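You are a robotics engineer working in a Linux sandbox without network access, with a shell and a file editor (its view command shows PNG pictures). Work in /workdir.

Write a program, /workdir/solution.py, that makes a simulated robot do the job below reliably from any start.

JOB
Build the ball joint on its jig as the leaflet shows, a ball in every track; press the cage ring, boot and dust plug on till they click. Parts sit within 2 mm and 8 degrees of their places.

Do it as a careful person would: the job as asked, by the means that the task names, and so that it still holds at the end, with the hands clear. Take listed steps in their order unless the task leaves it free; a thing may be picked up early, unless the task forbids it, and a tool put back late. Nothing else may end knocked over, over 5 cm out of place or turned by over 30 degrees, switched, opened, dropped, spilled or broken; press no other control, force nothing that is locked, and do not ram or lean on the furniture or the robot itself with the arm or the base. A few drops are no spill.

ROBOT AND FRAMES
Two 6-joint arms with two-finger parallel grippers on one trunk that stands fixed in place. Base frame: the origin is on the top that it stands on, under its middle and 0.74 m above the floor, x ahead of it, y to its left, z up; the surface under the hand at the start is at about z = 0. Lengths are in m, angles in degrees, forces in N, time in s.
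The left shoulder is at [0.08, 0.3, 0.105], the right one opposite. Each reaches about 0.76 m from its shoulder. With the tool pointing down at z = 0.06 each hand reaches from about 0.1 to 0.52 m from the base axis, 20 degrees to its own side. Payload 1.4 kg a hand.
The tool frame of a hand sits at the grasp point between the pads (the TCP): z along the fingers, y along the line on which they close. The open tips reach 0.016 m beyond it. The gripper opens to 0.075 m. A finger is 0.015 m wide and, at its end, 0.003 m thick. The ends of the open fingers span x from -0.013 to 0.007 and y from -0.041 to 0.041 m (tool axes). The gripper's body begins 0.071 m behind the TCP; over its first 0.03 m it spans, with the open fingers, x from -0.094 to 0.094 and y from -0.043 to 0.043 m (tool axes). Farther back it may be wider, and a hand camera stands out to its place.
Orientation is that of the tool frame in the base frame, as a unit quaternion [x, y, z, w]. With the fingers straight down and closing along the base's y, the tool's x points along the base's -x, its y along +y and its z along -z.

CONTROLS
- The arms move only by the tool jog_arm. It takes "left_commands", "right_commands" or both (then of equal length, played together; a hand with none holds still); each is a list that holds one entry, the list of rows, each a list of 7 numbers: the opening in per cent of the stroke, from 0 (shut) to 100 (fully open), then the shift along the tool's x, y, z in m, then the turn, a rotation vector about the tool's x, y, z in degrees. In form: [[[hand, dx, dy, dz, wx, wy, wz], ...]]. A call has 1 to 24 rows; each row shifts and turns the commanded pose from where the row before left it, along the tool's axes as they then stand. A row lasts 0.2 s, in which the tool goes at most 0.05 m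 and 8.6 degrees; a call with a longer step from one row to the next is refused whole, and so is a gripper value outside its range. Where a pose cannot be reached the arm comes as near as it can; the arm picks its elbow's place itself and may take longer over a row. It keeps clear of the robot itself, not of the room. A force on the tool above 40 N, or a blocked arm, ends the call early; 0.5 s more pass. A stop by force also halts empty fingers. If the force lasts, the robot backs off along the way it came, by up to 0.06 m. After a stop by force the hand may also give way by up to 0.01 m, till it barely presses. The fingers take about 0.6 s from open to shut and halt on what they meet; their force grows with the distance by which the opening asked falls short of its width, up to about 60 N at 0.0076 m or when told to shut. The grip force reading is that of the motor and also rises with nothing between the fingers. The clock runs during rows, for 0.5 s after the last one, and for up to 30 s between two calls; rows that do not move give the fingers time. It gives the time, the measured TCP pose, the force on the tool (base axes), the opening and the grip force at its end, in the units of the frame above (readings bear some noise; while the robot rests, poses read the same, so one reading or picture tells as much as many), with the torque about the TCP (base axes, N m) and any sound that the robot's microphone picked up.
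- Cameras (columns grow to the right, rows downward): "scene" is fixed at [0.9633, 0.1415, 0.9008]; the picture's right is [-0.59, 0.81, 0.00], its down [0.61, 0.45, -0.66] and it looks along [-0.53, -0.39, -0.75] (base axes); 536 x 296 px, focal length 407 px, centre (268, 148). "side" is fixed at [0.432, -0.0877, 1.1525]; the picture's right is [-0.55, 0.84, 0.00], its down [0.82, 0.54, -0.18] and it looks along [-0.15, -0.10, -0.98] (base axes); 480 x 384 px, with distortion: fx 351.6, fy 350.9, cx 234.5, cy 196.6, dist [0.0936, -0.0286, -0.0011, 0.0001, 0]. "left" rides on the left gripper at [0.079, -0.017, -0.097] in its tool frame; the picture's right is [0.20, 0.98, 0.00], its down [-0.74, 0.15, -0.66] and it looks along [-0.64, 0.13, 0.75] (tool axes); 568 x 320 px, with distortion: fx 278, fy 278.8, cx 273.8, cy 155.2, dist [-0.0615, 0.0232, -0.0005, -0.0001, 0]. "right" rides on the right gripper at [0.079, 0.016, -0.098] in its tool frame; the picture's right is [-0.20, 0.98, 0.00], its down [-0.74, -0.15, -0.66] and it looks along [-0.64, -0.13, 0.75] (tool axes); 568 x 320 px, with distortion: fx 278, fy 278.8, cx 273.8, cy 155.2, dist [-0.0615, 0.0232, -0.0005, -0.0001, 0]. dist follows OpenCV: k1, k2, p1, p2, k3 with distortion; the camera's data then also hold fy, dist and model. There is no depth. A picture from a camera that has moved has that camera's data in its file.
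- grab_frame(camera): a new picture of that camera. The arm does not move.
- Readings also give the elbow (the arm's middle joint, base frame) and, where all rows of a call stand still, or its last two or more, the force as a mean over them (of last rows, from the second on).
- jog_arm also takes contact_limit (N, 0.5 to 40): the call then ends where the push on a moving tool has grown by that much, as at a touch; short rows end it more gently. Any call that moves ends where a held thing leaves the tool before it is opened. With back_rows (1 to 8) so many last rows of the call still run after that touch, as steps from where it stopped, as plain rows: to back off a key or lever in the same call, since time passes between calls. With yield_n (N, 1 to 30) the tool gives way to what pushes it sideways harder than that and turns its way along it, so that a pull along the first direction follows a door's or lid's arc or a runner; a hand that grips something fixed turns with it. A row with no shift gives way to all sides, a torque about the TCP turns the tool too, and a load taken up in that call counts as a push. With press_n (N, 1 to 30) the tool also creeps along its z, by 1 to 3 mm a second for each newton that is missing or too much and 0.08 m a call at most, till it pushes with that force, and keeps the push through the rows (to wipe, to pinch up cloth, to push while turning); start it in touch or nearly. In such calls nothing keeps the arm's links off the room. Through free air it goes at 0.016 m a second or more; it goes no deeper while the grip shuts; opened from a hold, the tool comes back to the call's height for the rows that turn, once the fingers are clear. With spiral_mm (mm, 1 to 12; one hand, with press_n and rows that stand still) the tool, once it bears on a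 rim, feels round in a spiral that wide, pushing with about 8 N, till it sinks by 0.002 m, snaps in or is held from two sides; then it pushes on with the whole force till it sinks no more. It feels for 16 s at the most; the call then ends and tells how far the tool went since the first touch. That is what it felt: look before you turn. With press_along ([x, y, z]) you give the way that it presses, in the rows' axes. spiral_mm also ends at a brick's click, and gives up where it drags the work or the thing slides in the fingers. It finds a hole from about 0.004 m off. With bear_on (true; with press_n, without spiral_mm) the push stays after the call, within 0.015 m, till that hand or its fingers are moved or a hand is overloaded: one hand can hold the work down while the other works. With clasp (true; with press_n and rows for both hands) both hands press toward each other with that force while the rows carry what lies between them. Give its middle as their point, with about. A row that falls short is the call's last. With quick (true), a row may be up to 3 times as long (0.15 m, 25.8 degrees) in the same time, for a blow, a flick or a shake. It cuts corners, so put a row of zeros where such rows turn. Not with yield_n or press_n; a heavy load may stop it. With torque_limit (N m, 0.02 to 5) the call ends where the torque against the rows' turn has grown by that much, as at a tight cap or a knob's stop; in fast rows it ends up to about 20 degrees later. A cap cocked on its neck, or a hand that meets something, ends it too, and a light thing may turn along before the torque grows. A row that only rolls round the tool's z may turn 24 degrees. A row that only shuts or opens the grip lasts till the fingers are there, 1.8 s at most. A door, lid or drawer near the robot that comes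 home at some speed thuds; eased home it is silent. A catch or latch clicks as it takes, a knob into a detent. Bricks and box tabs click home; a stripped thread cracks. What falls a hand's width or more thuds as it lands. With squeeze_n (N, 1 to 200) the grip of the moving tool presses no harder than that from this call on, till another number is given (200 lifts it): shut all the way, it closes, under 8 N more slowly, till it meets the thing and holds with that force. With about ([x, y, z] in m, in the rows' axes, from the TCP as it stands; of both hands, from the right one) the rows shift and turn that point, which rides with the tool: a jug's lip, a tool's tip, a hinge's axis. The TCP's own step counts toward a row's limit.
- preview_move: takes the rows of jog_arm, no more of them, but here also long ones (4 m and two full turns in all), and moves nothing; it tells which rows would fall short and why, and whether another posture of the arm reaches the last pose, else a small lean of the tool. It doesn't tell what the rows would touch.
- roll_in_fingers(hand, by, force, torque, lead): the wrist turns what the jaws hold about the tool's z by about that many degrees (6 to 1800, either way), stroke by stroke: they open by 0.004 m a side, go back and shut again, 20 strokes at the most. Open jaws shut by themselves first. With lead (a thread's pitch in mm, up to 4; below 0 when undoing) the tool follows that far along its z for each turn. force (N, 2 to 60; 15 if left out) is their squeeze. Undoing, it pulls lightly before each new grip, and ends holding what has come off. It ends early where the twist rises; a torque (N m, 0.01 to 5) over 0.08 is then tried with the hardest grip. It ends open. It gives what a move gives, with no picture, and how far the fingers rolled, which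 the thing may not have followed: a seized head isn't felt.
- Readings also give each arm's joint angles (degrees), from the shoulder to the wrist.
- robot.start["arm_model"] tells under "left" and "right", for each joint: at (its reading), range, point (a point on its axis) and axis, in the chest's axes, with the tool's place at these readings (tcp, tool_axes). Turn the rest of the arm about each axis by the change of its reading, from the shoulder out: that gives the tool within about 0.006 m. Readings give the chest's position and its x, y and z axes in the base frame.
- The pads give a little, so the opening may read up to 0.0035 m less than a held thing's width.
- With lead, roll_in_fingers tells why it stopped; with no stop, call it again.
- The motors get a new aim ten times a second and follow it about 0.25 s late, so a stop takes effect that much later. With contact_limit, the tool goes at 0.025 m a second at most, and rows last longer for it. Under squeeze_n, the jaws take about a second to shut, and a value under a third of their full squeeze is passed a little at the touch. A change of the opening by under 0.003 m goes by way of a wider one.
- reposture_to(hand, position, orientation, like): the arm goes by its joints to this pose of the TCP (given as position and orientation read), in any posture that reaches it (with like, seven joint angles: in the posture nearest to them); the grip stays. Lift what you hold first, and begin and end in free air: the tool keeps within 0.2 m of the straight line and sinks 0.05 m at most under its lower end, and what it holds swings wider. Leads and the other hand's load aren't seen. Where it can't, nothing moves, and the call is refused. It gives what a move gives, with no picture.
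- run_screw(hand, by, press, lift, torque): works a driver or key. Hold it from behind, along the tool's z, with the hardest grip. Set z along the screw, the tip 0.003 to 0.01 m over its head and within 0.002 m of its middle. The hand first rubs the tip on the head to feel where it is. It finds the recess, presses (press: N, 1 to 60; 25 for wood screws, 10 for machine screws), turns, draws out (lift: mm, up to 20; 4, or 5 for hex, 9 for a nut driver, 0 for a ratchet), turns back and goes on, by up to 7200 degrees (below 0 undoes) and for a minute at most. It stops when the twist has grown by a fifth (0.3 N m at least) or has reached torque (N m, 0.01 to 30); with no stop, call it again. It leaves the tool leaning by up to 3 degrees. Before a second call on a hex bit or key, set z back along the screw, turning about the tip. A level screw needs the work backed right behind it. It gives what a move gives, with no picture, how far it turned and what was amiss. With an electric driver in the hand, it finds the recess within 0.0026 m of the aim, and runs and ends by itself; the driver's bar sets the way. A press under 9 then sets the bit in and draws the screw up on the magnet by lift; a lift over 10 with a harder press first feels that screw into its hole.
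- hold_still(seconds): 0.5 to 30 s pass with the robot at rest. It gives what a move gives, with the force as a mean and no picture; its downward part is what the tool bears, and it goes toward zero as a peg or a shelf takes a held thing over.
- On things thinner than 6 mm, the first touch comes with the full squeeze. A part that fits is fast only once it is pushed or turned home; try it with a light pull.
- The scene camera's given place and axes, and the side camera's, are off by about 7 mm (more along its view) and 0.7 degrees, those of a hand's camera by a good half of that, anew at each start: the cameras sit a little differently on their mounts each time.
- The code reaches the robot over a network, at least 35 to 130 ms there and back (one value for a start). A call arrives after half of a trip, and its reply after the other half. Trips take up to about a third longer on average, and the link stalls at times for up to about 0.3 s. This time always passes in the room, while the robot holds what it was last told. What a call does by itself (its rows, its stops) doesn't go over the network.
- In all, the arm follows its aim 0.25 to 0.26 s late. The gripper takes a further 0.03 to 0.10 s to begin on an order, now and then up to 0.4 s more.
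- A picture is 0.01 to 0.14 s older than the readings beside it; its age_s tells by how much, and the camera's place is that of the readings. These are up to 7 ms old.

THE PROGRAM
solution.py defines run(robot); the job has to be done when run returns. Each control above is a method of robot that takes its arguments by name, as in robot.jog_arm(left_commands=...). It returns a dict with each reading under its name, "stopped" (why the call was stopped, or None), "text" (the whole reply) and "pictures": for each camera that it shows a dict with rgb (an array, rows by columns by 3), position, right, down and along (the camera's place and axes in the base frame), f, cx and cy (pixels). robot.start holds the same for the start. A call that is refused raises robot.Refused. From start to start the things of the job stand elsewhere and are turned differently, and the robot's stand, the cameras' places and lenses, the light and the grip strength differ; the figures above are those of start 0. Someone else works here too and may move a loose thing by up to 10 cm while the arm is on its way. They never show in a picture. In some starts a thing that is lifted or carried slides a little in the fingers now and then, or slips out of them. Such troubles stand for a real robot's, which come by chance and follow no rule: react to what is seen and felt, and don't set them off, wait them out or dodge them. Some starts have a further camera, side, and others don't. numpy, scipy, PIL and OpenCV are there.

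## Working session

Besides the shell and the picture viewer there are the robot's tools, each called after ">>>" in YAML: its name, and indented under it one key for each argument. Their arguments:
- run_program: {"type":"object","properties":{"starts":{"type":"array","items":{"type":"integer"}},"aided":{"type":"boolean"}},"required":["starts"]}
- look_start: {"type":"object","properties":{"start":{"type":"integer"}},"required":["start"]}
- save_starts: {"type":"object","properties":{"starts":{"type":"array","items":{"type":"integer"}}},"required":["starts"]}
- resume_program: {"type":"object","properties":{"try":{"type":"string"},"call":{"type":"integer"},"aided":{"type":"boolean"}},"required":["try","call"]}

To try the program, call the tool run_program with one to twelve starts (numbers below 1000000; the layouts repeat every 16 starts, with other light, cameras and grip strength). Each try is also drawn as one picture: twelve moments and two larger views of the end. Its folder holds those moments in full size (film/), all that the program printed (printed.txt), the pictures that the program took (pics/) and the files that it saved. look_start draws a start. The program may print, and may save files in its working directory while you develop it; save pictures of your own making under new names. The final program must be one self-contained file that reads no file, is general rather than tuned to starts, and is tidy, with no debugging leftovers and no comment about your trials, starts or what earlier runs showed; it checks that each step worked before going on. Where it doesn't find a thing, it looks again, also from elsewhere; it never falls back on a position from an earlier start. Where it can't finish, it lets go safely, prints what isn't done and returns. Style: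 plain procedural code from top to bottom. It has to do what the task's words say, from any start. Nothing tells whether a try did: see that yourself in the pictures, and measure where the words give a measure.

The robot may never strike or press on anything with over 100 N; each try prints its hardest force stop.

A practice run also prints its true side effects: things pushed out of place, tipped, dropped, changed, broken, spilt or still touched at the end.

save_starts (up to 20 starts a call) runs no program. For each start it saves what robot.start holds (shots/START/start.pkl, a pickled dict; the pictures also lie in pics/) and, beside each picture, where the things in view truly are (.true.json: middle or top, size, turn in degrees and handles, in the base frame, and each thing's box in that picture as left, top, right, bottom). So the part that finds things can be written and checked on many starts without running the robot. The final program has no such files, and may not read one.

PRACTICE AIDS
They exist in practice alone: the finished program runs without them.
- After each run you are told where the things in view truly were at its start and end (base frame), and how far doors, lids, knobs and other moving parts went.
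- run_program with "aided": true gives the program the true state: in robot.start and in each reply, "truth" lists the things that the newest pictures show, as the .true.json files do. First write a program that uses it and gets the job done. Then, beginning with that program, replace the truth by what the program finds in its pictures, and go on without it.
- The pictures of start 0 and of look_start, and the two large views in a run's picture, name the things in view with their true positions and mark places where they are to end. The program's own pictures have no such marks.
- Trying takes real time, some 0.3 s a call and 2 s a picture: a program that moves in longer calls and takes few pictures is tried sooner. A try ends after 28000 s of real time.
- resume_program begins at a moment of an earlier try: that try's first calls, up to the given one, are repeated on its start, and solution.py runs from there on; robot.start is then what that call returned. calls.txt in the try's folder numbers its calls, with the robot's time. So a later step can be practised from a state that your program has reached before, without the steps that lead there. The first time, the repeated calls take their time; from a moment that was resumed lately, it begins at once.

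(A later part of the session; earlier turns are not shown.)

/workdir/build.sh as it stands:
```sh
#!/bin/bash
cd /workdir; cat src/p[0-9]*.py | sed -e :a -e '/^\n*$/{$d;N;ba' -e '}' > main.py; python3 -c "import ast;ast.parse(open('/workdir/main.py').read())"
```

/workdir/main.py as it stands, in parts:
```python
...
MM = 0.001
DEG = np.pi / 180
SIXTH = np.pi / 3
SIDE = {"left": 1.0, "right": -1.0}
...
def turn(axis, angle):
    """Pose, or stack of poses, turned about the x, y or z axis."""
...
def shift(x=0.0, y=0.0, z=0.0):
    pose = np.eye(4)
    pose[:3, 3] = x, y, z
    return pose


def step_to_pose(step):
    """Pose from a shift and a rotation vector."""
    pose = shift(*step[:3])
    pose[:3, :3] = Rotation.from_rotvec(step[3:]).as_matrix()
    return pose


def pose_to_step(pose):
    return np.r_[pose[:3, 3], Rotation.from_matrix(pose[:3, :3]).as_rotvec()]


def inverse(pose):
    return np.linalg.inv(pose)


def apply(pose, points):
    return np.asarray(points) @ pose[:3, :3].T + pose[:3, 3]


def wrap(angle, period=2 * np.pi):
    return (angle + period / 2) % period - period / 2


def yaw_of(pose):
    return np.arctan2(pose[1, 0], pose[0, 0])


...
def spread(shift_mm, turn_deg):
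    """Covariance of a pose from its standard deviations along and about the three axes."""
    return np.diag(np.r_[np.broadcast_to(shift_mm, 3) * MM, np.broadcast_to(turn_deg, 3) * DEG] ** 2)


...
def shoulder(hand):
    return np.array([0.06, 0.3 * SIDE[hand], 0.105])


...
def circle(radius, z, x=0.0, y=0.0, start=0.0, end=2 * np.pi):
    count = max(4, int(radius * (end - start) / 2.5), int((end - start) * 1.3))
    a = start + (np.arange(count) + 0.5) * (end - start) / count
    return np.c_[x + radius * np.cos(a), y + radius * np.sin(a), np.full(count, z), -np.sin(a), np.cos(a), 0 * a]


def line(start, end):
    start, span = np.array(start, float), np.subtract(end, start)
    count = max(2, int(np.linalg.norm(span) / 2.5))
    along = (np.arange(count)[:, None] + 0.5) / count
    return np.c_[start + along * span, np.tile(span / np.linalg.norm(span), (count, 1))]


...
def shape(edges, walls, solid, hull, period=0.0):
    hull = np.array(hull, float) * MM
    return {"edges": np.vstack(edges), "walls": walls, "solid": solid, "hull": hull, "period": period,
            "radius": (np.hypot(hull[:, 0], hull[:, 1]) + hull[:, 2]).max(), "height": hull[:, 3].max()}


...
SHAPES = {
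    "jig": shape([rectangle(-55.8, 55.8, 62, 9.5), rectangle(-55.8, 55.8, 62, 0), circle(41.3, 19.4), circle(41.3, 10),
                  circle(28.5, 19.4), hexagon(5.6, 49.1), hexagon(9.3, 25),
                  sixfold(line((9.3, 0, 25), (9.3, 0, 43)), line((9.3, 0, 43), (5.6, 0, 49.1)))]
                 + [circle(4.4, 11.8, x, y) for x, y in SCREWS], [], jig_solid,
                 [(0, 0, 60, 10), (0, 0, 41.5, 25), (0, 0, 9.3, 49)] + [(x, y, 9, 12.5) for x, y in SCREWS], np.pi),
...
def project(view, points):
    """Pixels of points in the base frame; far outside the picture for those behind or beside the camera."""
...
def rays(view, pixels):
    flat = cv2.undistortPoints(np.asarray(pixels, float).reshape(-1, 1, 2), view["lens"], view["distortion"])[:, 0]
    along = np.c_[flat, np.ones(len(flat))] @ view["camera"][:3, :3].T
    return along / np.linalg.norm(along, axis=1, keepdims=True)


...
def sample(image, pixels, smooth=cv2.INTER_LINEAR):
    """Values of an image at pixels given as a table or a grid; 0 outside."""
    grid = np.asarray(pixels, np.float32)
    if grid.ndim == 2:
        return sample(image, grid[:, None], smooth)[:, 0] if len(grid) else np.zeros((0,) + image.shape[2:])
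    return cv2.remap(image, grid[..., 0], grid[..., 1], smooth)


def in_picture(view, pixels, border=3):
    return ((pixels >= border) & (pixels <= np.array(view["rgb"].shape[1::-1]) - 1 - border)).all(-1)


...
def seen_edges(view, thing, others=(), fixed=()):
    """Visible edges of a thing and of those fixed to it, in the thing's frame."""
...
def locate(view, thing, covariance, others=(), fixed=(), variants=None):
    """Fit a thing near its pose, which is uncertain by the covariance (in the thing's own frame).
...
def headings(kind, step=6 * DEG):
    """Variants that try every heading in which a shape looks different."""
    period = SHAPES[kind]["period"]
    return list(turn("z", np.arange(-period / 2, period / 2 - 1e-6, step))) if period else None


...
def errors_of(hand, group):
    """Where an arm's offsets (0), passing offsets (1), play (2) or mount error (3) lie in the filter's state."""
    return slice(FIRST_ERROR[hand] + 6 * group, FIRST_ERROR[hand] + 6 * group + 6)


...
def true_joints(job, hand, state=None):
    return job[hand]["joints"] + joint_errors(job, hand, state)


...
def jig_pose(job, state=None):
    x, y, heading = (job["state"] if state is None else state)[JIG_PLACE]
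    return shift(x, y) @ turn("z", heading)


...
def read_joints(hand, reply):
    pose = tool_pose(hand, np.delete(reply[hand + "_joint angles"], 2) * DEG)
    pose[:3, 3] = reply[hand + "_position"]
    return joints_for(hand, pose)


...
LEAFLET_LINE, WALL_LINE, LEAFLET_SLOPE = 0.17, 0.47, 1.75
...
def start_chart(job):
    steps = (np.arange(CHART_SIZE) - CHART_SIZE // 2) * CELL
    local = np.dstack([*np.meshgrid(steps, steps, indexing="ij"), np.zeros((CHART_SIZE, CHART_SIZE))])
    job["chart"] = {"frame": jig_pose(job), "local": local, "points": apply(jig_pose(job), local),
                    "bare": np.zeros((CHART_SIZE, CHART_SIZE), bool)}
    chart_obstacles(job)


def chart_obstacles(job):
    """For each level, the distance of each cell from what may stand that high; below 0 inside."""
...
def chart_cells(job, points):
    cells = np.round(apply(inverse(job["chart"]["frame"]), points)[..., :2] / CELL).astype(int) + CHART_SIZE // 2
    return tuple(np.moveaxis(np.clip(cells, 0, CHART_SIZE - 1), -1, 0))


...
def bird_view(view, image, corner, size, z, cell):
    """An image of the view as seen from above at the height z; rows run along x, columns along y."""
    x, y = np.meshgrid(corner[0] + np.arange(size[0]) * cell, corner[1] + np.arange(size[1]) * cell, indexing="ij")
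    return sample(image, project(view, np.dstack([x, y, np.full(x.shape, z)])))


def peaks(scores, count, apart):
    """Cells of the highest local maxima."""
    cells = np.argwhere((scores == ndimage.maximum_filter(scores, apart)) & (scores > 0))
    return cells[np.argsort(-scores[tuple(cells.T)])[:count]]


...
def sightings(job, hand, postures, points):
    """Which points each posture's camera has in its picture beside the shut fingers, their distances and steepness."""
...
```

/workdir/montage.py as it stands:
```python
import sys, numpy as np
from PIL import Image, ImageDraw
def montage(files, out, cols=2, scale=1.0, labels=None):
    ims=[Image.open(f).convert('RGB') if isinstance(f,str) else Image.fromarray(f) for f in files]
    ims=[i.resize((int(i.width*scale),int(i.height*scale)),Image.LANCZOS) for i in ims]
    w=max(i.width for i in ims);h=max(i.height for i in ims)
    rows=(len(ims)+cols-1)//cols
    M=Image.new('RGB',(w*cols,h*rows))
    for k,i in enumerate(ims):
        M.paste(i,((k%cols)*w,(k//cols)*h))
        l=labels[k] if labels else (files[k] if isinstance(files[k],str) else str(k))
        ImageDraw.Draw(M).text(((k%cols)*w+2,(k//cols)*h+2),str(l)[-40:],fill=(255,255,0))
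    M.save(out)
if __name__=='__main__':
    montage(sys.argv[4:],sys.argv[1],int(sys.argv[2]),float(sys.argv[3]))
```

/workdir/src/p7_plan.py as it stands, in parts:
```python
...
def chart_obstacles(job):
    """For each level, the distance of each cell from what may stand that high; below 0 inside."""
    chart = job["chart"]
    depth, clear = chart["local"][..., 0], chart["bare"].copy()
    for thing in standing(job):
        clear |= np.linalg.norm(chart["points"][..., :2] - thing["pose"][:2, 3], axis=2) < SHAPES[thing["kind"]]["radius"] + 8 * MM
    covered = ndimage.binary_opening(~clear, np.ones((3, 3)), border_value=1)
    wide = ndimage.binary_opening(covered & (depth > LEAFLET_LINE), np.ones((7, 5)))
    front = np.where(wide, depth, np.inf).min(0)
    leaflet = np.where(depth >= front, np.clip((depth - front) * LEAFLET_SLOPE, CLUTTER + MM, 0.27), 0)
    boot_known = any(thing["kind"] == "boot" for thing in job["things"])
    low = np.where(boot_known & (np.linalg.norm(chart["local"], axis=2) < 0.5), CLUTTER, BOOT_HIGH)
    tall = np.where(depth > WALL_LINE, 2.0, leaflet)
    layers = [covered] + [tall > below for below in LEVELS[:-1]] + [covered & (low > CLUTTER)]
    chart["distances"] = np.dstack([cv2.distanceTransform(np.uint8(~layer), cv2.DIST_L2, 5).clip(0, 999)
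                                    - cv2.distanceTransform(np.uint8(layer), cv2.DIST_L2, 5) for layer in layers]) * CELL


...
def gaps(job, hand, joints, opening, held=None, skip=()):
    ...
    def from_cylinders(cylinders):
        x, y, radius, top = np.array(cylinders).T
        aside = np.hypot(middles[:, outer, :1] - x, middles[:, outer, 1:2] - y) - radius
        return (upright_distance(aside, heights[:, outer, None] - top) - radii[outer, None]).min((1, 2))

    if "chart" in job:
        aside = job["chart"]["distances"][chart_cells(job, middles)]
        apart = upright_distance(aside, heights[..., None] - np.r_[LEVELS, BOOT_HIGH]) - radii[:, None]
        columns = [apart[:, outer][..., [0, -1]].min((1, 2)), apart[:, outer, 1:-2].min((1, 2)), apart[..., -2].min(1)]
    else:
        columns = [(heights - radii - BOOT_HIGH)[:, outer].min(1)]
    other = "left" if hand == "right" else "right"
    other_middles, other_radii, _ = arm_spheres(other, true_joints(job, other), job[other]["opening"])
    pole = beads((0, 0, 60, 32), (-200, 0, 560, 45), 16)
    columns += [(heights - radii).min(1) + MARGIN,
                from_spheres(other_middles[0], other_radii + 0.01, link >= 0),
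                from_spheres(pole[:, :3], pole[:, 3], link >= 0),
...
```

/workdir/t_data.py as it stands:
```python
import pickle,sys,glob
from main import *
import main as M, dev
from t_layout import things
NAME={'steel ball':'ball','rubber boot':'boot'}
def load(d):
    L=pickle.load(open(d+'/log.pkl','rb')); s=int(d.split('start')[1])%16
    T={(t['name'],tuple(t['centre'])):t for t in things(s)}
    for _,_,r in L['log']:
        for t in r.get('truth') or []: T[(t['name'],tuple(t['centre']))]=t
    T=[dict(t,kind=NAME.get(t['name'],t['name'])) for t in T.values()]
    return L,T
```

View /workdir/tmp/m1.png

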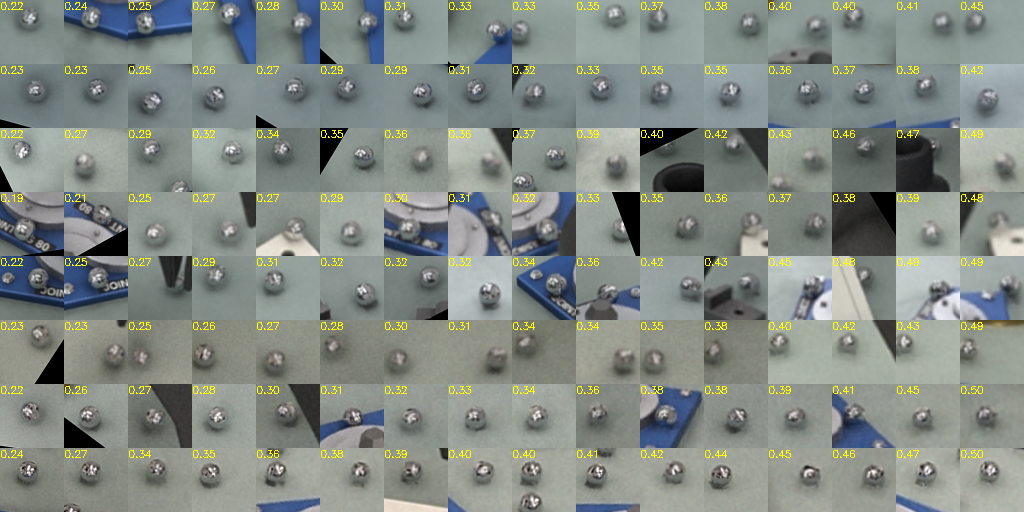

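```bash
cd /workdir && cat > t_ball1.py <<'E'
from t_data import *
import time
def ball_feats(view):
    height, width = view["rgb"].shape[:2]
    pixels = np.dstack(np.meshgrid(np.arange(width), np.arange(height))).astype(np.float32)
    along = rays(view, pixels).reshape(height, width, 3); eye = view["camera"][:3, 3]
    distance = (0.01 - eye[2]) / np.minimum(along[..., 2], -1e-3)
    across = np.cross(along, [0, 0, 1]); across /= np.linalg.norm(across, axis=2, keepdims=True)
    right, up = (np.float32(project(view, eye + along * distance[..., None] + 7.5 * MM * axis) - pixels) for axis in (across, np.cross(across, along)))
    grey = view["tones"].mean(2)
    angles = np.arange(16) * np.pi / 8
    outward = [right * np.float32(np.cos(a)) + up * np.float32(np.sin(a)) for a in angles]
    def ring(image, size): return np.array([sample(image, pixels + size * o) for o in outward])
    g = ring(view["grain"], 1.0)
    round_ = 0
    for k in range(16):
        t = outward[(k + 4) % 16]; n2 = (t ** 2).sum(2) + 1e-9
        round_ = round_ + (g[k][..., 0] * (t[..., 1] ** 2 - t[..., 0] ** 2) - 2 * g[k][..., 1] * t[..., 0] * t[..., 1]) / n2 / 16
    rim, out, core = ring(grey, 0.78), ring(grey, 1.4), ring(grey, 0.3)
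    busy = view["energy"] / (view["energy"] + 30)
    l=np.log(cv2.GaussianBlur(view['rgb'].astype('float32'),(0,0),1.5)+4); sat=l.max(2)-l.min(2)
    F = [round_, ring(busy, 0.55).mean(0), ring(busy,1.6).mean(0), np.tanh((core.max(0) - rim.mean(0))/40), np.tanh((core.mean(0) - rim.mean(0))/30), np.tanh(np.median(out - rim, 0)/20), ring(sat,0.5).mean(0), np.tanh((rim.mean(0)-out.mean(0))**2/50**2), np.tanh(rim.std(0)/30), ring(busy,1.0).mean(0)]
    valid = (distance < 0.55) & (cv2.dilate(np.uint8(view["fingers"]), np.ones((9, 9))) == 0) & in_picture(view, pixels, 10)
    return np.dstack(F), valid, distance
if __name__=='__main__':
    X=[];Y=[];I=[]
    for d in sorted(glob.glob('runs/009_*')):
        L,T=load(d); B=np.array([t['centre'] for t in T if t['kind']=='ball'])
        for vi,v in enumerate(L['extra']['views']):
            v=dev.fat(v,M); t=time.time(); F,valid,D=ball_feats(v); t=time.time()-t
            s=(F[...,0]+0.7*F[...,1]-0.7*F[...,2]+0.5*F[...,3]+0.3*F[...,5]-F[...,6])*valid
            c=peaks(s,40,7); px=c[:,::-1]; R=rays(v,px); e=v['camera'][:3,3]
            off=np.linalg.norm(np.cross(R[:,None],B-e),axis=2); y=np.zeros(len(c))
            for b in range(len(B)):
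                near=np.nonzero(off[:,b]<0.018)[0]
                if len(near): y[near[y[near]==0]]=-1; y[near[0]]=1
            for k in range(len(c)):
                a=R[k]; r=np.cross(a,[0,0,1]); r/=np.linalg.norm(r); dn=np.cross(a,r); g=np.linspace(-.02,.02,48)
                im=sample(v['rgb'],project(v,e+a*D[tuple(c[k])]+g[None,:,None]*r+g[:,None,None]*dn),cv2.INTER_CUBIC)
                if y[k]>=0: X.append(np.r_[F[tuple(c[k])],D[tuple(c[k])],s[tuple(c[k])]]); Y.append(y[k]); I.append(im)
        print(d,t)
    pickle.dump((np.array(X),np.array(Y),I),open('tmp/ball.pkl','wb'))
E
python3 t_ball1.py; cat > t_ball2.py <<'E'
import pickle,numpy as np,cv2
np.set_printoptions(suppress=True,precision=2,linewidth=200)
X,Y,I=pickle.load(open('tmp/ball.pkl','rb'))
print(len(Y),Y.sum()); print(np.percentile(X[Y==1],[5,25,50,75,95],axis=0))
A=np.c_[X[:,:10],np.ones(len(X))]; w=np.zeros(11)
for _ in range(30):
    p=1/(1+np.exp(-A@w)); w+=np.linalg.solve(A.T@(A*(p*(1-p))[:,None])+0.05*np.eye(11),A.T@(Y-p)-0.05*w)
print(w); s=A@w
for th in (-2,-1,0,1,2): print(th,((s>th)&(Y==1)).sum(),((s>th)&(Y==0)).sum())
neg=np.argsort(-s*(Y==0)+1e3*(Y==1))[:66]; pos=np.argsort(s+1e3*(Y==0))[:66]
f=lambda idx:np.vstack([np.hstack([cv2.putText(I[i].copy(),'%.1f'%s[i],(0,9),0,.33,(255,255,0)) for i in idx[k:k+22]]) for k in (0,22,44)])
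cv2.imwrite('tmp/m1.png',np.vstack([f(neg),np.zeros((6,48*22,3),'uint8'),f(pos)])[...,::-1])
E
python3 t_ball2.py
```

```text
runs/009_start0 0.2724158763885498
runs/009_start1 0.28729772567749023
runs/009_start10 0.27310943603515625
runs/009_start14 0.2642078399658203
runs/009_start2 0.3453865051269531
runs/009_start3 0.26926159858703613
runs/009_start4 0.27104735374450684
runs/009_start8 0.2667415142059326
4465 281.0
[[ 0.28  0.63  0.17  0.14 -0.37 -0.71  0.02  0.01  0.21  0.54  0.24  0.91]
 [ 0.45  0.71  0.26  0.7   0.08  0.54  0.04  0.05  0.34  0.69  0.29  1.15]
 [ 0.52  0.78  0.32  0.8   0.32  0.69  0.05  0.11  0.46  0.78  0.34  1.33]
 [ 0.61  0.84  0.37  0.87  0.57  0.8   0.08  0.21  0.58  0.84  0.41  1.47]
 [ 0.77  0.9   0.56  0.93  0.83  0.88  0.1   0.39  0.69  0.9   0.51  1.65]]
[ 12.     5.85  -8.14   4.39  -1.11   0.79 -15.97  -3.04  -2.55   5.71 -12.  ]
-2 254 170
-1 234 76
0 207 31
1 168 10
2 104 3
```

View /workdir/tmp/m1.png

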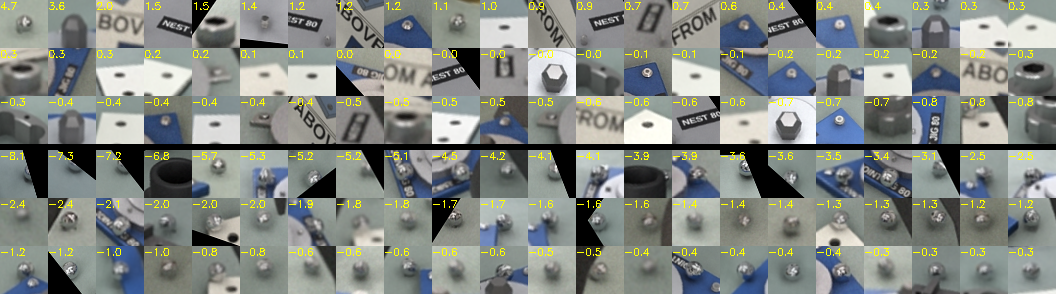

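```bash
cd /workdir && cat > src/p9_survey.py <<'E'
# ---------------------------------------------------------------- telling things from the bench

def hues(view):
    """Per pixel: how green, how blue against red, and how bright it is, on a log scale."""
    red, green, blue = cv2.split(np.log(cv2.GaussianBlur(view["rgb"].astype(np.float32), (0, 0), 1.3) + 4))
    return np.dstack([green - (red + blue) / 2, blue - red, green])


def mark_bare(job, view):
    """Mark the pixels that show bare bench, by the hue that prevails in front of the jig."""
    view["hues"] = hues(view)
    pixels = project(view, job["front spots"])
    pixels = pixels[in_picture(view, pixels)]
    samples = job[view["hand"]].setdefault("bench samples", [])
    samples += list(sample(view["hues"], pixels[sample(np.uint8(view["fingers"]), pixels) == 0]))
    table = np.array(samples[-1500:]).reshape(-1, 3)
    bench = np.median(table, 0)
    for reach in (3, 1.5, 1):
        bench = np.median(table[np.linalg.norm((table - bench)[:, :2] / [0.015, 0.03], axis=1) < reach + 1], 0)
    view["hues"] -= np.float32(bench)
    calm = cv2.GaussianBlur(view["energy"], (0, 0), 1.0) < 30
    view["bare"] = (np.linalg.norm(view["hues"][..., :2] / [0.018, 0.04], axis=2) < 1) & (view["hues"][..., 2] > -0.8) & calm & ~view["fingers"]


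def chart_view(job, view):
    """Enter the bare bench of a view in the chart; behind the jig only where it is seen from the front."""
    chart, eye = job["chart"], view["camera"][:3, 3]
    offsets = chart["local"] - apply(inverse(chart["frame"]), eye)
    bare = cv2.erode(np.uint8(view["bare"]), np.ones((3, 3)), borderValue=0)
    frontal = (chart["local"][..., 0] < LEAFLET_LINE) | (offsets[..., 0] > 0.8 * abs(offsets[..., 1]))
    chart["bare"] |= (sample(bare, project(view, chart["points"]), cv2.INTER_NEAREST) > 0) & frontal & (np.linalg.norm(offsets, axis=2) < 0.6)


# ---------------------------------------------------------------- searching the bench

def start_search(job):
    """Spots on the bench, each with the chance that a part lies there unseen."""
    x, y = (grid.ravel() for grid in np.meshgrid(np.arange(-0.4, 0.33, 0.03), np.arange(-0.6, 0.61, 0.03)))
    spots = apply(jig_pose(job), np.c_[x, y, 0 * x])
    within = np.min([np.linalg.norm(spots - shoulder(hand), axis=1) for hand in SIDE], 0) < 0.72
    job["spots"] = spots[within]
    job["front spots"] = spots[(abs(x + 0.04) < 0.2) & (abs(y) < 0.45) & (np.hypot(x, y) > 0.09)]
    job["doubt"] = (np.exp(-(np.hypot(x, y) / 0.36) ** 2) * np.where((x > LEAFLET_LINE) | (x < -0.3), 0.4, 1))[within]


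def insight(job, hand, postures):
    """The chance that each posture's picture reveals a ball on each spot."""
    seen, distances, steepness = sightings(job, hand, postures, job["spots"])
    return seen * np.interp(distances, [0.3, 0.45, 0.65], [0.85, 0.55, 0.0]) * np.interp(steepness, [0.25, 0.55], [0.3, 1])


def search_merits(job, hand):
    bank = job[hand]["bank"]
    return insight(job, hand, bank) @ job["doubt"] / (1 + 0.08 * abs(bank - true_joints(job, hand)).max(1))


E
./build.sh
cat >> t_data.py <<'E'
def offline(d):
    L,T=load(d); X=L['extra']
    job={'left':{},'right':{},'state':X['state'],'things':[{'kind':'jig','place':'jig','on_jig':np.eye(4),'pose':X['jig']}]}
    start_chart(job); start_search(job); V=[dev.fat(v,M) for v in X['views']]
    for v in V: mark_bare(job,v)
    return job,V,T
E
cat > t_chart.py <<'E'
from t_data import *
from montage import montage
ims=[]
for d in sorted(glob.glob('runs/009_*')):
    job,V,T=offline(d)
    for v in V: chart_view(job,v)
    job['things'].append({'kind':'boot','place':'bench','pose':shift(*[t for t in T if t['kind']=='boot'][0]['centre'][:2])})
    chart_obstacles(job); c=job['chart']; D=c['distances']
    im=np.full((401,401,3),255,'uint8'); im[D[...,0]<0]=(180,180,180)
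    for k in range(1,8): im[D[...,k]<0]=(255-25*k,120-15*k,120-15*k)
    for t in T:
        i,j=chart_cells(job,np.array(t['centre']))
        if t['kind']=='leaflet':
            P=apply(shift(*t['centre'])@turn('z',t['yaw']*DEG),np.array([(1,1,0),(1,-1,0),(-1,-1,0),(-1,1,0)])*t['size']/2); i,j=chart_cells(job,P)
            cv2.polylines(im,[np.c_[j,i]],True,(0,0,255))
        else: cv2.circle(im,(int(j),int(i)),2,(0,0,255),-1)
    ims.append(im[::-1,::-1][60:320,35:365].copy())
montage(ims,'tmp/m1.png',4,1)
E
python3 t_chart.py
```

```text
(no output)
```

View /workdir/tmp/m1.png

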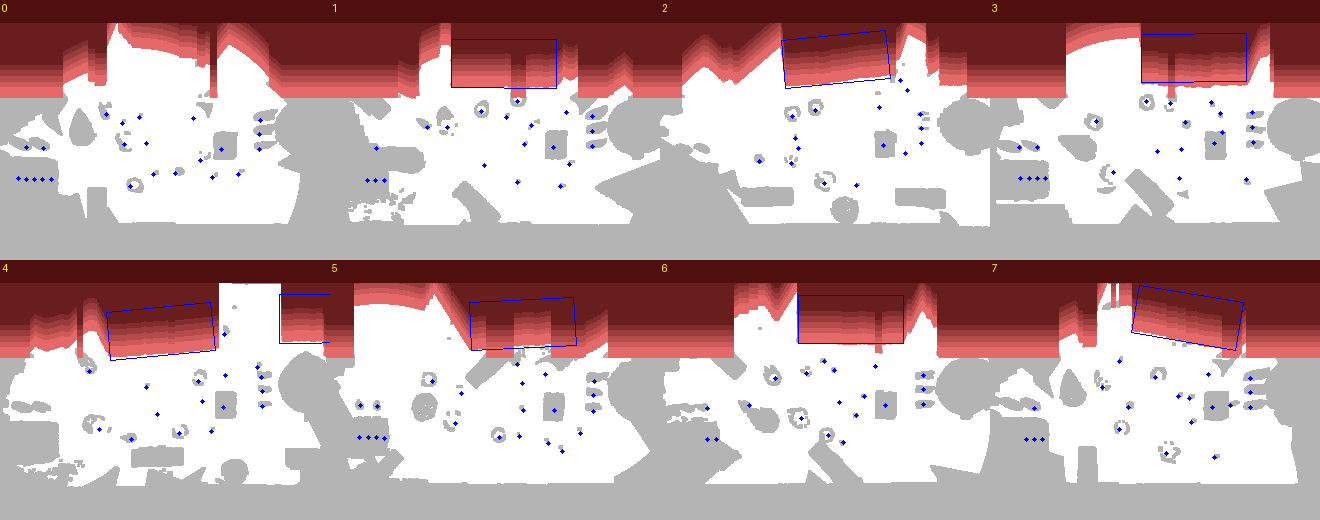

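```bash
cd /workdir && python3 - <<'E'
s=open('/workdir/src/p7_plan.py').read()
s=s.replace("""    wide = ndimage.binary_opening(covered & (depth > LEAFLET_LINE), np.ones((7, 5)))
""","""    by_arms = np.min([np.linalg.norm(chart["points"][..., :2] - shoulder(hand)[:2], axis=2) for hand in SIDE], 0) < 0.11
    wide = ndimage.binary_opening(covered & (depth > LEAFLET_LINE) & ~by_arms, np.ones((12, 5)))
""")
s=s.replace("leaflet = np.where(depth >= front, np.clip","leaflet = np.where((depth >= front) & ~by_arms, np.clip")
s=s.replace("apart[:, outer, 1:-2].min((1, 2))","apart[:, :, 1:-2].min((1, 2))")
open('/workdir/src/p7_plan.py','w').write(s)
E
./build.sh; cat > t_parts.py <<'E'
from t_data import *
import time
RIMS = {"outer race": [(40, 25.6), (40, 0)], "ball cage": [(28.1, 0), (24, 2.7)], "inner race": [(15.4, 33), (8.9, 33), (22.7, 19.6)],
        "cage ring": [(27.9, 11), (24.1, 11), (27.9, 0)], "boot": [(43, 0), (43, 7), (15.5, 69), (11, 69)], "dust plug": [(15, 11), (7.5, 28.6)]}
def rim_matches(view, kinds):
    cell, eye = 0.002, view["camera"][:3, 3]
    corner = eye[:2] + view["camera"][:2, 2] * 0.3 - 0.45
    sure = view["energy"] / (view["energy"] + 16) * ~view["fingers"]
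    layers, found = {}, []
    for kind in kinds:
        total = 0
        for radius, z in RIMS[kind]:
            if z not in layers:
                flat = bird_view(view, np.dstack([view["tones"], sure]), corner, (450, 450), z * MM, cell)
                gx, gy = cv2.Sobel(flat[..., :3], -1, 0, 1), cv2.Sobel(flat[..., :3], -1, 1, 0)
                weight = flat[..., 3] / ((gx * gx + gy * gy).sum(2) + 1)
                layers[z] = (gx * gx - gy * gy).sum(2) * weight, 2 * (gx * gy).sum(2) * weight
            x, y = np.meshgrid(*[np.arange(-25, 26) * cell / MM] * 2, indexing="ij")
            band = np.exp(-((np.hypot(x, y) - radius) / 1.8) ** 2)
            a = 2 * np.arctan2(y, x)
            total = total + sum(cv2.filter2D(layer, -1, np.float32(band * wave / band.sum())) for layer, wave in zip(layers[z], (np.cos(a), np.sin(a)))) / len(RIMS[kind])
        found += [(kind, corner + c * cell, total[tuple(c)]) for c in peaks(total, 4, 11)]
    return found
if __name__=='__main__':
    R=[]
    for d in sorted(glob.glob('runs/009_*')):
        job,V,T=offline(d); t0=time.time()
        for vi,v in enumerate(V):
            e=v['camera'][:3,3]; got=set()
            for kind,xy,s in rim_matches(v,RIMS):
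                D=np.linalg.norm(np.r_[xy,0]-e)
                if D>0.6 or s<0.1 or np.linalg.norm(xy-job['things'][0]['pose'][:2,3])<0.05: continue
                th={'kind':kind,'pose':shift(*xy)}
                fit=locate(v,th,spread((3,3,3),(1,1,6)),job['things'],variants=headings(kind,10*DEG))
                if fit is None: continue
                tr=[t for t in T if t['kind']==kind][0]; err=np.linalg.norm(fit['pose'][:2,3]-tr['centre'][:2])
                h=sample(v['hues'],project(v,apply(fit['pose'],fit['edges'][:,:3])))
                full=len(seen_edges(dict(v,rgb=np.zeros((9999,9999,0)),lens=v['lens']+[[0,0,5000],[0,0,5000],[0,0,0]]) if 0 else v,dict(th,pose=fit['pose'])))
                yawerr=wrap(yaw_of(fit['pose'])-(tr['yaw']+30)*DEG,SIXTH)/DEG
                R.append((d[-2:],vi,kind,err,s,fit['score'],fit['points'],D,*np.median(h,0),np.percentile(h[:,1],15),yawerr,*xy))
        print(d,time.time()-t0,len(V),flush=True)
    pickle.dump(R,open('tmp/parts.pkl','wb'))
E
python3 t_parts.py; cat > t_parts2.py <<'E'
import pickle,numpy as np
np.set_printoptions(suppress=True,precision=2,linewidth=200)
R=pickle.load(open('tmp/parts.pkl','rb'))
for kind in ("outer race","ball cage","inner race","cage ring","boot","dust plug"):
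    A=np.array([r[3:] for r in R if r[2]==kind]); tag=[r[:2] for r in R if r[2]==kind]
    ok=A[:,0]<0.02; print(kind,ok.sum(),(~ok).sum(),'cols err seed score pts D g b l b15 yaw')
    print(np.percentile(A[ok][:,:10],[3,15,50,85,97],axis=0))
    for i in np.argsort(-A[:,2]*~ok*(A[:,3]>50))[:5]: print('   false',tag[i],A[i])
E
python3 t_parts2.py
```

```text
runs/009_start0 13.553524017333984 12
runs/009_start1 14.290590047836304 12
runs/009_start10 21.744314193725586 18
runs/009_start14 15.038409948348999 12
runs/009_start2 21.14705991744995 18
runs/009_start3 20.916147708892822 18
runs/009_start4 14.020756244659424 12
runs/009_start8 13.257822275161743 12
outer race 32 275 cols err seed score pts D g b l b15 yaw
[[  0.01   0.22   0.56  66.67   0.23  -0.04  -0.05  -0.56  -0.07  -1.27]
 [  0.01   0.25   0.64 196.05   0.28  -0.04  -0.05  -0.52  -0.07  -0.57]
 [  0.01   0.43   0.69 377.5    0.31  -0.03  -0.04  -0.43  -0.06   0.02]
 [  0.01   0.5    0.73 403.4    0.43  -0.03  -0.04  -0.29  -0.06   1.33]
 [  0.02   0.56   0.78 410.35   0.53  -0.02  -0.02  -0.26  -0.05   5.49]]
   false ('t2', 7) [  0.56   0.27   0.79  62.     0.43   0.05  -0.26  -0.4   -0.56 -13.64   0.4    0.02]
   false ('t3', 12) [  0.4    0.33   0.65 135.     0.58   0.03  -0.22  -0.88  -0.37   9.01   0.2    0.44]
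   false ('t1', 2) [  0.17   0.18   0.6   61.     0.46   0.01  -0.22  -0.39  -0.32 -23.26   0.36  -0.05]
   false ('t3', 5) [  0.06   0.34   0.59 102.     0.52  -0.04  -0.06  -0.25  -0.07  20.57   0.09  -0.01]
   false ('t2', 5) [  0.56   0.31   0.58 118.     0.45   0.05  -0.21  -0.53  -0.54   0.35   0.41   0.03]
ball cage 35 308 cols err seed score pts D g b l b15 yaw
[[  0.01   0.4    0.64 125.04   0.29   0.02  -0.43  -0.63  -0.83  -1.4 ]
 [  0.01   0.52   0.66 151.6    0.34   0.02  -0.4   -0.57  -0.75  -0.67]
 [  0.01   0.66   0.71 220.     0.39   0.03  -0.36  -0.49  -0.65   0.31]
 [  0.01   0.73   0.74 241.9    0.47   0.04  -0.31  -0.36  -0.56   0.74]
 [  0.02   0.76   0.76 253.94   0.5    0.05  -0.26  -0.3   -0.46   1.06]]
   false ('t3', 3) [  0.34   0.45   0.7  167.     0.28  -0.02  -0.17  -0.01  -0.2    5.63   0.27   0.14]
   false ('t0', 1) [  0.3    0.35   0.63 124.     0.25   0.06  -0.4   -0.02  -0.52   1.4    0.22  -0.19]
   false ('t8', 0) [  0.24   0.86   0.62 261.     0.26   0.05  -0.47  -0.35  -0.78 -26.97   0.2   -0.12]
   false ('t8', 1) [  0.24   0.57   0.57 161.     0.29   0.05  -0.46  -0.47  -0.81  -2.87   0.21  -0.13]
   false ('t3', 0) [  0.34   0.56   0.57 152.     0.29   0.06  -0.52  -0.37  -0.81   9.9    0.28   0.14]
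inner race 41 342 cols err seed score pts D g b l b15 yaw
[[  0.     0.29   0.43 126.4    0.24  -0.04  -0.04  -0.63  -0.08  -2.59]
 [  0.01   0.4    0.47 178.     0.27  -0.03  -0.04  -0.51  -0.06  -1.67]
 [  0.01   0.49   0.52 199.     0.38  -0.02  -0.03  -0.37  -0.06  -0.36]
 [  0.02   0.56   0.57 202.     0.45  -0.02  -0.03  -0.32  -0.05   1.72]
 [  0.02   0.59   0.63 203.8    0.5   -0.02  -0.02  -0.09  -0.04   2.92]]
   false ('t0', 1) [ 0.28  0.26  0.56 71.    0.25  0.04 -0.33 -0.05 -0.56 13.41  0.22 -0.18]
   false ('14', 6) [  0.31   0.44   0.49 156.     0.23  -0.06  -0.03  -1.34  -0.08  10.41   0.19  -0.37]
   false ('t0', 5) [  0.02   0.48   0.47 195.     0.41  -0.03  -0.03  -0.43  -0.06   1.71   0.5   -0.07]
   false ('t0', 9) [  0.02   0.4    0.46 153.     0.37  -0.03  -0.03  -0.51  -0.06   1.84   0.49  -0.07]
   false ('t0', 4) [  0.02   0.49   0.46 202.     0.43  -0.03  -0.03  -0.4   -0.07   1.01   0.5   -0.07]
cage ring 56 294 cols err seed score pts D g b l b15 yaw
[[  0.     0.32   0.75  91.85   0.26   0.03  -0.53  -0.56  -0.91 -22.08]
 [  0.01   0.46   0.81 127.25   0.28   0.04  -0.48  -0.51  -0.87 -20.95]
 [  0.01   0.77   0.85 199.     0.34   0.04  -0.42  -0.42  -0.79  -7.94]
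 [  0.01   0.82   0.87 202.     0.45   0.05  -0.38  -0.31  -0.67   7.82]
 [  0.02   0.83   0.9  204.     0.49   0.05  -0.33  -0.14  -0.59  27.69]]
   false ('t2', 13) [  0.02   0.39   0.78 146.     0.56   0.04  -0.38  -0.42  -0.66  -8.02   0.37   0.11]
   false ('t3', 14) [  0.03   0.41   0.69 193.     0.49   0.03  -0.34  -0.21  -0.68  -4.32   0.25   0.12]
   false ('t4', 3) [  0.34   0.31   0.64 130.     0.51   0.04  -0.42  -1.17  -0.71 -23.33   0.46  -0.14]
   false ('14', 0) [  0.35   0.33   0.62 169.     0.43  -0.05  -0.05  -1.38  -0.19 -20.86   0.18  -0.37]
   false ('t3', 12) [ 0.13  0.28  0.61 75.    0.34 -0.04  0.33 -0.69 -0.   -3.46  0.16  0.17]
boot 42 298 cols err seed score pts D g b l b15 yaw
[[  0.     0.17   0.59 125.46   0.23  -0.02  -0.32  -1.22  -0.66 -29.94]
 [  0.01   0.24   0.67 225.75   0.3   -0.01  -0.19  -1.02  -0.56 -29.61]
 [  0.01   0.46   0.71 340.5    0.4   -0.    -0.1   -0.72  -0.52 -18.38]
 [  0.02   0.61   0.76 396.     0.47   0.03  -0.05  -0.63  -0.47  12.99]
 [  0.02   0.69   0.79 397.77   0.54   0.05  -0.02  -0.4   -0.15  19.99]]
   false ('t3', 12) [  0.02   0.22   0.74 165.     0.58   0.06  -0.31  -0.48  -0.69  -6.     0.2    0.44]
   false ('t2', 10) [  0.85   0.16   0.62 202.     0.52  -0.06  -0.04  -1.08  -0.09  30.     0.09   0.83]
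   false ('t2', 10) [  0.84   0.18   0.61 197.     0.5   -0.06  -0.03  -1.    -0.08  29.98   0.1    0.81]
   false ('t8', 8) [  0.34   0.18   0.6  129.     0.52  -0.    -0.02  -0.4   -0.04 -15.07   0.38  -0.21]
   false ('t8', 8) [  0.34   0.16   0.6  129.     0.53  -0.    -0.02  -0.39  -0.04 -15.06   0.4   -0.21]
dust plug 36 355 cols err seed score pts D g b l b15 yaw
[[  0.     0.35   0.49  61.05   0.25  -0.47  -0.88  -1.16  -1.38 -15.69]
 [  0.01   0.42   0.66  90.     0.27  -0.41  -0.76  -1.09  -1.32   7.08]
 [  0.01   0.6    0.73  92.     0.33  -0.35  -0.67  -0.89  -1.25  19.51]
 [  0.02   0.67   0.79  93.     0.42  -0.28  -0.5   -0.59  -1.03  22.04]
 [  0.02   0.71   0.82  93.     0.45  -0.18  -0.34  -0.54  -0.93  29.46]]
   false ('t0', 4) [  0.02   0.72   0.76  91.     0.34  -0.38  -0.7   -0.87  -1.3  -16.13   0.4   -0.13]
   false ('t0', 5) [  0.02   0.7    0.74  91.     0.33  -0.41  -0.77  -0.94  -1.15 -17.27   0.4   -0.13]
   false ('10', 0) [  0.13   0.48   0.74 111.     0.22  -0.05  -0.04   0.33  -0.05  19.47   0.21   0.2 ]
   false ('t0', 9) [  0.02   0.64   0.74  93.     0.29  -0.34  -0.64  -0.89  -1.24 -18.17   0.4   -0.13]
   false ('t3', 10) [  0.02   0.64   0.69  93.     0.41  -0.33  -0.72  -1.15  -1.34 -30.     0.1    0.39]
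```

```bash
cd /workdir && cat > t_gauge.py <<'E'
from t_data import *
for d in sorted(glob.glob('runs/009_*')):
    job,V,T=offline(d); hand=V[0]['hand']; P=[];Q=[];info=[]
    for vi,v in enumerate(V):
        if v['hand']!=hand or vi<4: continue
        for t in T:
            if t['kind'] in SHAPES and t['kind']!='ball':
                c=np.array(t['centre'][:2]); D=np.linalg.norm(np.r_[c,0]-v['camera'][:3,3])
                if D>0.45: continue
                fit=locate(v,{'kind':t['kind'],'pose':shift(*c)@turn('z',(t['yaw']+30)*DEG)},spread((12,12,0.1),(.1,.1,3)),job['things'])
                if fit and fit['score']>0.5 and fit['points']>85: P.append(fit['pose'][:2,3]);Q.append(c);info.append((vi,D))
    P=np.array(P)-shoulder(hand)[:2];Q=np.array(Q)-shoulder(hand)[:2]
    a=np.median(wrap(np.arctan2(Q[:,1],Q[:,0])-np.arctan2(P[:,1],P[:,0]))); res=(P@turn('z',a)[:2,:2].T-Q)/MM
    print(d,hand,'gauge %.2f'%(a/DEG),'j1 est %.2f'%(job['state'][errors_of(hand,0)][0]/DEG),np.round(np.linalg.norm(res,axis=1),1))
E
python3 t_gauge.py
```

```text
runs/009_start0 right gauge 0.02 j1 est 0.25 [16.6 15.  13.5 19.6 13.3 16.2 21.2 17.3 16.3 16.9 16.7 19.8 17.  17.5 21.4 16.  12.6]
runs/009_start1 right gauge 0.07 j1 est 0.96 [ 7.7 11.1 10.7  7.1  7.9 13.1 14.8 14.4 10.9 11.5 10.7  8.3 10.4  8.3  9.7  9. ]
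runs/009_start10 left gauge -0.89 j1 est 0.94 [17.5  5.8 13.5  9.7  6.4 11.4 10.5  7.9 10.4 16.7 10.3  7.  17.   7.6]
runs/009_start14 right gauge 0.20 j1 est -0.40 [ 8.4  8.4  3.4  7.4 13.5 11.4 11.4  7.8 13.1  9.8  6.7 11.4  8.5]
runs/009_start2 left gauge 0.18 j1 est 0.23 [ 9.1 12.  16.  18.6 10.5  9.5  8.4 10.4 11.   8.8 12.7 17.2  8.7]
runs/009_start3 left gauge 2.10 j1 est -1.75 [21.  12.8  3.9 12.1  9.9 10.3 11.3 21.7  6.2 14.8 25.2 21.7 24.5 20.5  5.8 13.6]
runs/009_start4 right gauge -0.83 j1 est -0.55 [ 4.3  5.3  2.8  4.5  6.8 11.5  8.6  2.6  3.3  3.7 11.2  6.1  8.3  2.8  6.2 15.4]
runs/009_start8 right gauge 0.11 j1 est -0.14 [10.3  8.3 10.9  9.2  8.8 12.6 12.4  9.7  9.3 10.5 12.  19.2 10.2  9.8 16.8 13.2 11.6 11. ]
```

```bash
cd /workdir && cat > t_gauge2.py <<'E'
from t_data import *
ims=[]
for d in sorted(glob.glob('runs/009_*')):
    job,V,T=offline(d); hand=V[0]['hand']
    im=np.full((330,330,3),255,'uint8'); J=job['things'][0]['pose'][:2,3]; P=lambda p:(int(165-(p[1]-J[1])*400),int(165-(p[0]-J[0])*400))
    cv2.circle(im,P(shoulder(hand)),10,(0,0,0),-1); cv2.circle(im,P(J),20,(0,0,255),1)
    for vi,v in enumerate(V):
        if v['hand']!=hand or vi<4: continue
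        for t in T:
            if t['kind'] in SHAPES and t['kind']!='ball':
                c=np.array(t['centre'][:2]); D=np.linalg.norm(np.r_[c,0]-v['camera'][:3,3])
                if D>0.45: continue
                fit=locate(v,{'kind':t['kind'],'pose':shift(*c)@turn('z',(t['yaw']+30)*DEG)},spread((12,12,0.1),(.1,.1,3)),job['things'])
                if fit and fit['score']>0.5 and fit['points']>85:
                    e=fit['pose'][:2,3]-c; cv2.line(im,P(c),P(v['camera'][:2,3]),(220,220,220),1); cv2.arrowedLine(im,P(c),P(c+5*e),(255,0,0),1,cv2.LINE_AA)
    ims.append(im)
from montage import montage
montage(ims,'tmp/m1.png',4,1)
E
python3 t_gauge2.py
```

```text
(no output)
```

View /workdir/tmp/m1.png

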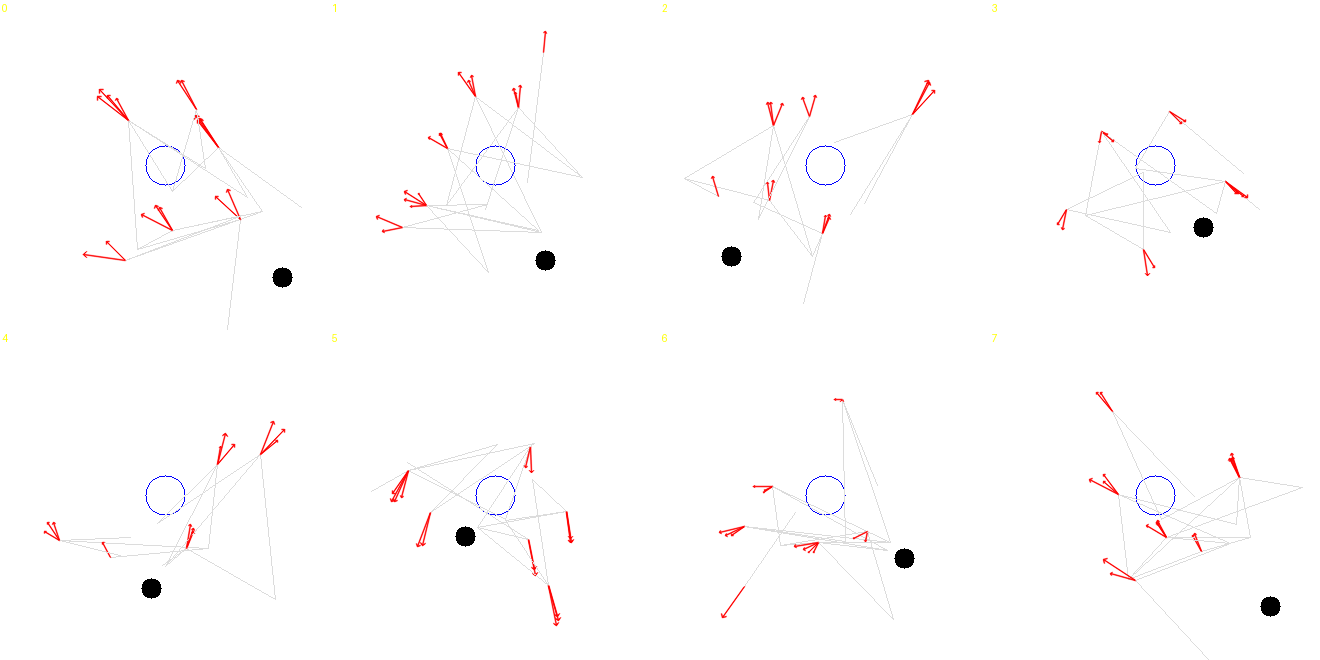

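```bash
cd /workdir && cat > t_bundle0.py <<'E'
from t_data import *
OUT=[]
for d in sorted(glob.glob('runs/009_*')):
    L,_=load(d); job,V,T=offline(d); obs=[]
    # joints and slack per picture
    J={}; q={h:read_joints(h,L['start']) for h in SIDE}; sl={h:np.zeros(6) for h in SIDE}
    for name,kw,r in L['log']:
        if name=='grab_frame':
            h=kw['camera']; J[r['pictures'][h]['rgb'][...,:3].tobytes()[:30000]]=(q[h],sl[h],r['pictures'][h])
        else:
            for h in SIDE:
                n=read_joints(h,r); sl[h]=np.clip(sl[h]+(n-q[h])/(.15*DEG),-1,1); q[h]=n
    for vi,v in enumerate(V):
        qq,ss,pic=J[v['rgb'].tobytes()[:30000]]
        for t in T+[{'kind':'jig'}]:
            if t['kind'] in SHAPES and t['kind']!='ball':
                jig=t['kind']=='jig'
                P=job['things'][0]['pose'] if jig else shift(*t['centre'][:2])@turn('z',(t['yaw']+30)*DEG)
                if np.linalg.norm(P[:3,3]-v['camera'][:3,3])>0.6: continue
                fit=locate(v,{'kind':t['kind'],'pose':P},spread((12,12,4),(1,1,3)),[] if jig else job['things'])
                if fit and fit['score']>{'jig':.7,'inner race':.45}.get(t['kind'],.62) and fit['points']>{'jig':300,'dust plug':85}.get(t['kind'],170):
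                    obs.append(dict(vi=vi,hand=v['hand'],q=qq,slack=ss,kind=t['kind'],P=P,meas=inverse(v['camera'])@fit['pose'],info=fit['information'],pull=fit['pull'],cam=v['camera']))
    OUT.append(dict(d=d,obs=obs,state=job['state'])); print(d,len(obs))
pickle.dump(OUT,open('tmp/obs.pkl','wb'))
E
python3 t_bundle0.py; cat > t_bundle1.py <<'E'
from t_data import *
from scipy.optimize import least_squares
OUT=pickle.load(open('tmp/obs.pkl','rb'))
KINDS=[k for k in SHAPES if k!='ball']
def prep(o):
    fl=spread(0.2,0.15) if o['kind']=='jig' else spread((0.4,0.4,0.2),(0.3,0.3,1))
    so=np.linalg.inv(np.eye(6)+o['info']@fl); I=so@o['info']; I=(I+I.T)/2; w,U=np.linalg.eigh(I); w=np.maximum(w,1e-3)
    o['W']=np.sqrt(w)[:,None]*U.T; o['off']=(U.T@(so@o['pull']))/np.sqrt(w+10)
for R in OUT:
    for o in R['obs']: prep(o)
    vs=sorted({o['vi'] for o in R['obs']}); vs=[v for v in vs if sum(o['vi']==v for o in R['obs'])>=3]
    obs=[o for o in R['obs'] if o['vi'] in vs]; J0=[o['P'] for o in R['obs'] if o['kind']=='jig'][0]
    def f(x):
        r=[]
        for o in obs:
            k=vs.index(o['vi']); cam=o['cam']@step_to_pose(x[10+6*k:16+6*k]*.01)
            P=o['P']@shift(x[0]*.01,x[1]*.01)@turn('z',x[2]*.01) if o['kind']=='jig' else o['P']
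            rel=inverse(cam)@P; rel[:3,3]*=1+x[3+KINDS.index(o['kind'])]*.01
            r.append(o['W']@pose_to_step(inverse(o['meas'])@rel)-o['off'])
        return np.r_[np.concatenate(r),x[3:10]*.05]
    s=least_squares(f,np.zeros(10+6*len(vs)),loss='soft_l1',max_nfev=15)
    Jp=J0@shift(s.x[0]*.01,s.x[1]*.01)@turn('z',s.x[2]*.01)
    print(R['d'],len(vs),'rms %.2f'%s.fun.std(),'model too big by %',dict(zip([k[:5] for k in KINDS],np.round(s.x[3:10],1).tolist())),Jp[:2,3]/MM,round(yaw_of(Jp)/DEG,2))
E
python3 t_bundle1.py
```

```text
runs/009_start0 29
runs/009_start1 28
runs/009_start10 42
runs/009_start14 28
runs/009_start2 34
runs/009_start3 37
runs/009_start4 28
runs/009_start8 32
runs/009_start0 6 rms 2.25 model too big by % {'jig': 0.6, 'outer': 0.9, 'ball ': 0.2, 'inner': 0.8, 'cage ': 0.2, 'boot': -0.2, 'dust ': 0.5} [330.07 -17.49] 91.0
runs/009_start1 3 rms 1.12 model too big by % {'jig': 0.7, 'outer': 0.6, 'ball ': 0.3, 'inner': 1.1, 'cage ': 1.0, 'boot': 0.3, 'dust ': 0.3} [ 291.92 -174.91] 45.06
runs/009_start10 7 rms 1.17 model too big by % {'jig': 1.1, 'outer': 1.9, 'ball ': 1.0, 'inner': 1.3, 'cage ': 1.5, 'boot': 1.2, 'dust ': 3.2} [283.42  69.55] 0.11
runs/009_start14 7 rms 1.10 model too big by % {'jig': 0.8, 'outer': 0.8, 'ball ': 1.1, 'inner': 0.5, 'cage ': 1.5, 'boot': 0.2, 'dust ': 3.2} [ 221.51 -174.75] 44.91
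runs/009_start2 6 rms 1.43 model too big by % {'jig': 0.8, 'outer': 0.3, 'ball ': 0.0, 'inner': 0.2, 'cage ': 0.7, 'boot': -0.1, 'dust ': -0.2} [283.24 270.64] -0.13
runs/009_start3 6 rms 2.65 model too big by % {'jig': 0.5, 'outer': 0.1, 'ball ': 0.1, 'inner': 0.2, 'cage ': 0.3, 'boot': -0.1, 'dust ': 0.1} [174.06 220.82] 136.83
runs/009_start4 5 rms 0.67 model too big by % {'jig': 1.4, 'outer': 1.6, 'ball ': 1.1, 'inner': 2.0, 'cage ': 0.9, 'boot': -0.1, 'dust ': -0.0} [ 220.83 -103.99] 45.05
runs/009_start8 6 rms 1.32 model too big by % {'jig': 0.9, 'outer': 0.6, 'ball ': 0.3, 'inner': 0.2, 'cage ': -0.1, 'boot': -0.1, 'dust ': 0.4} [330.42 -17.14] 90.65
```

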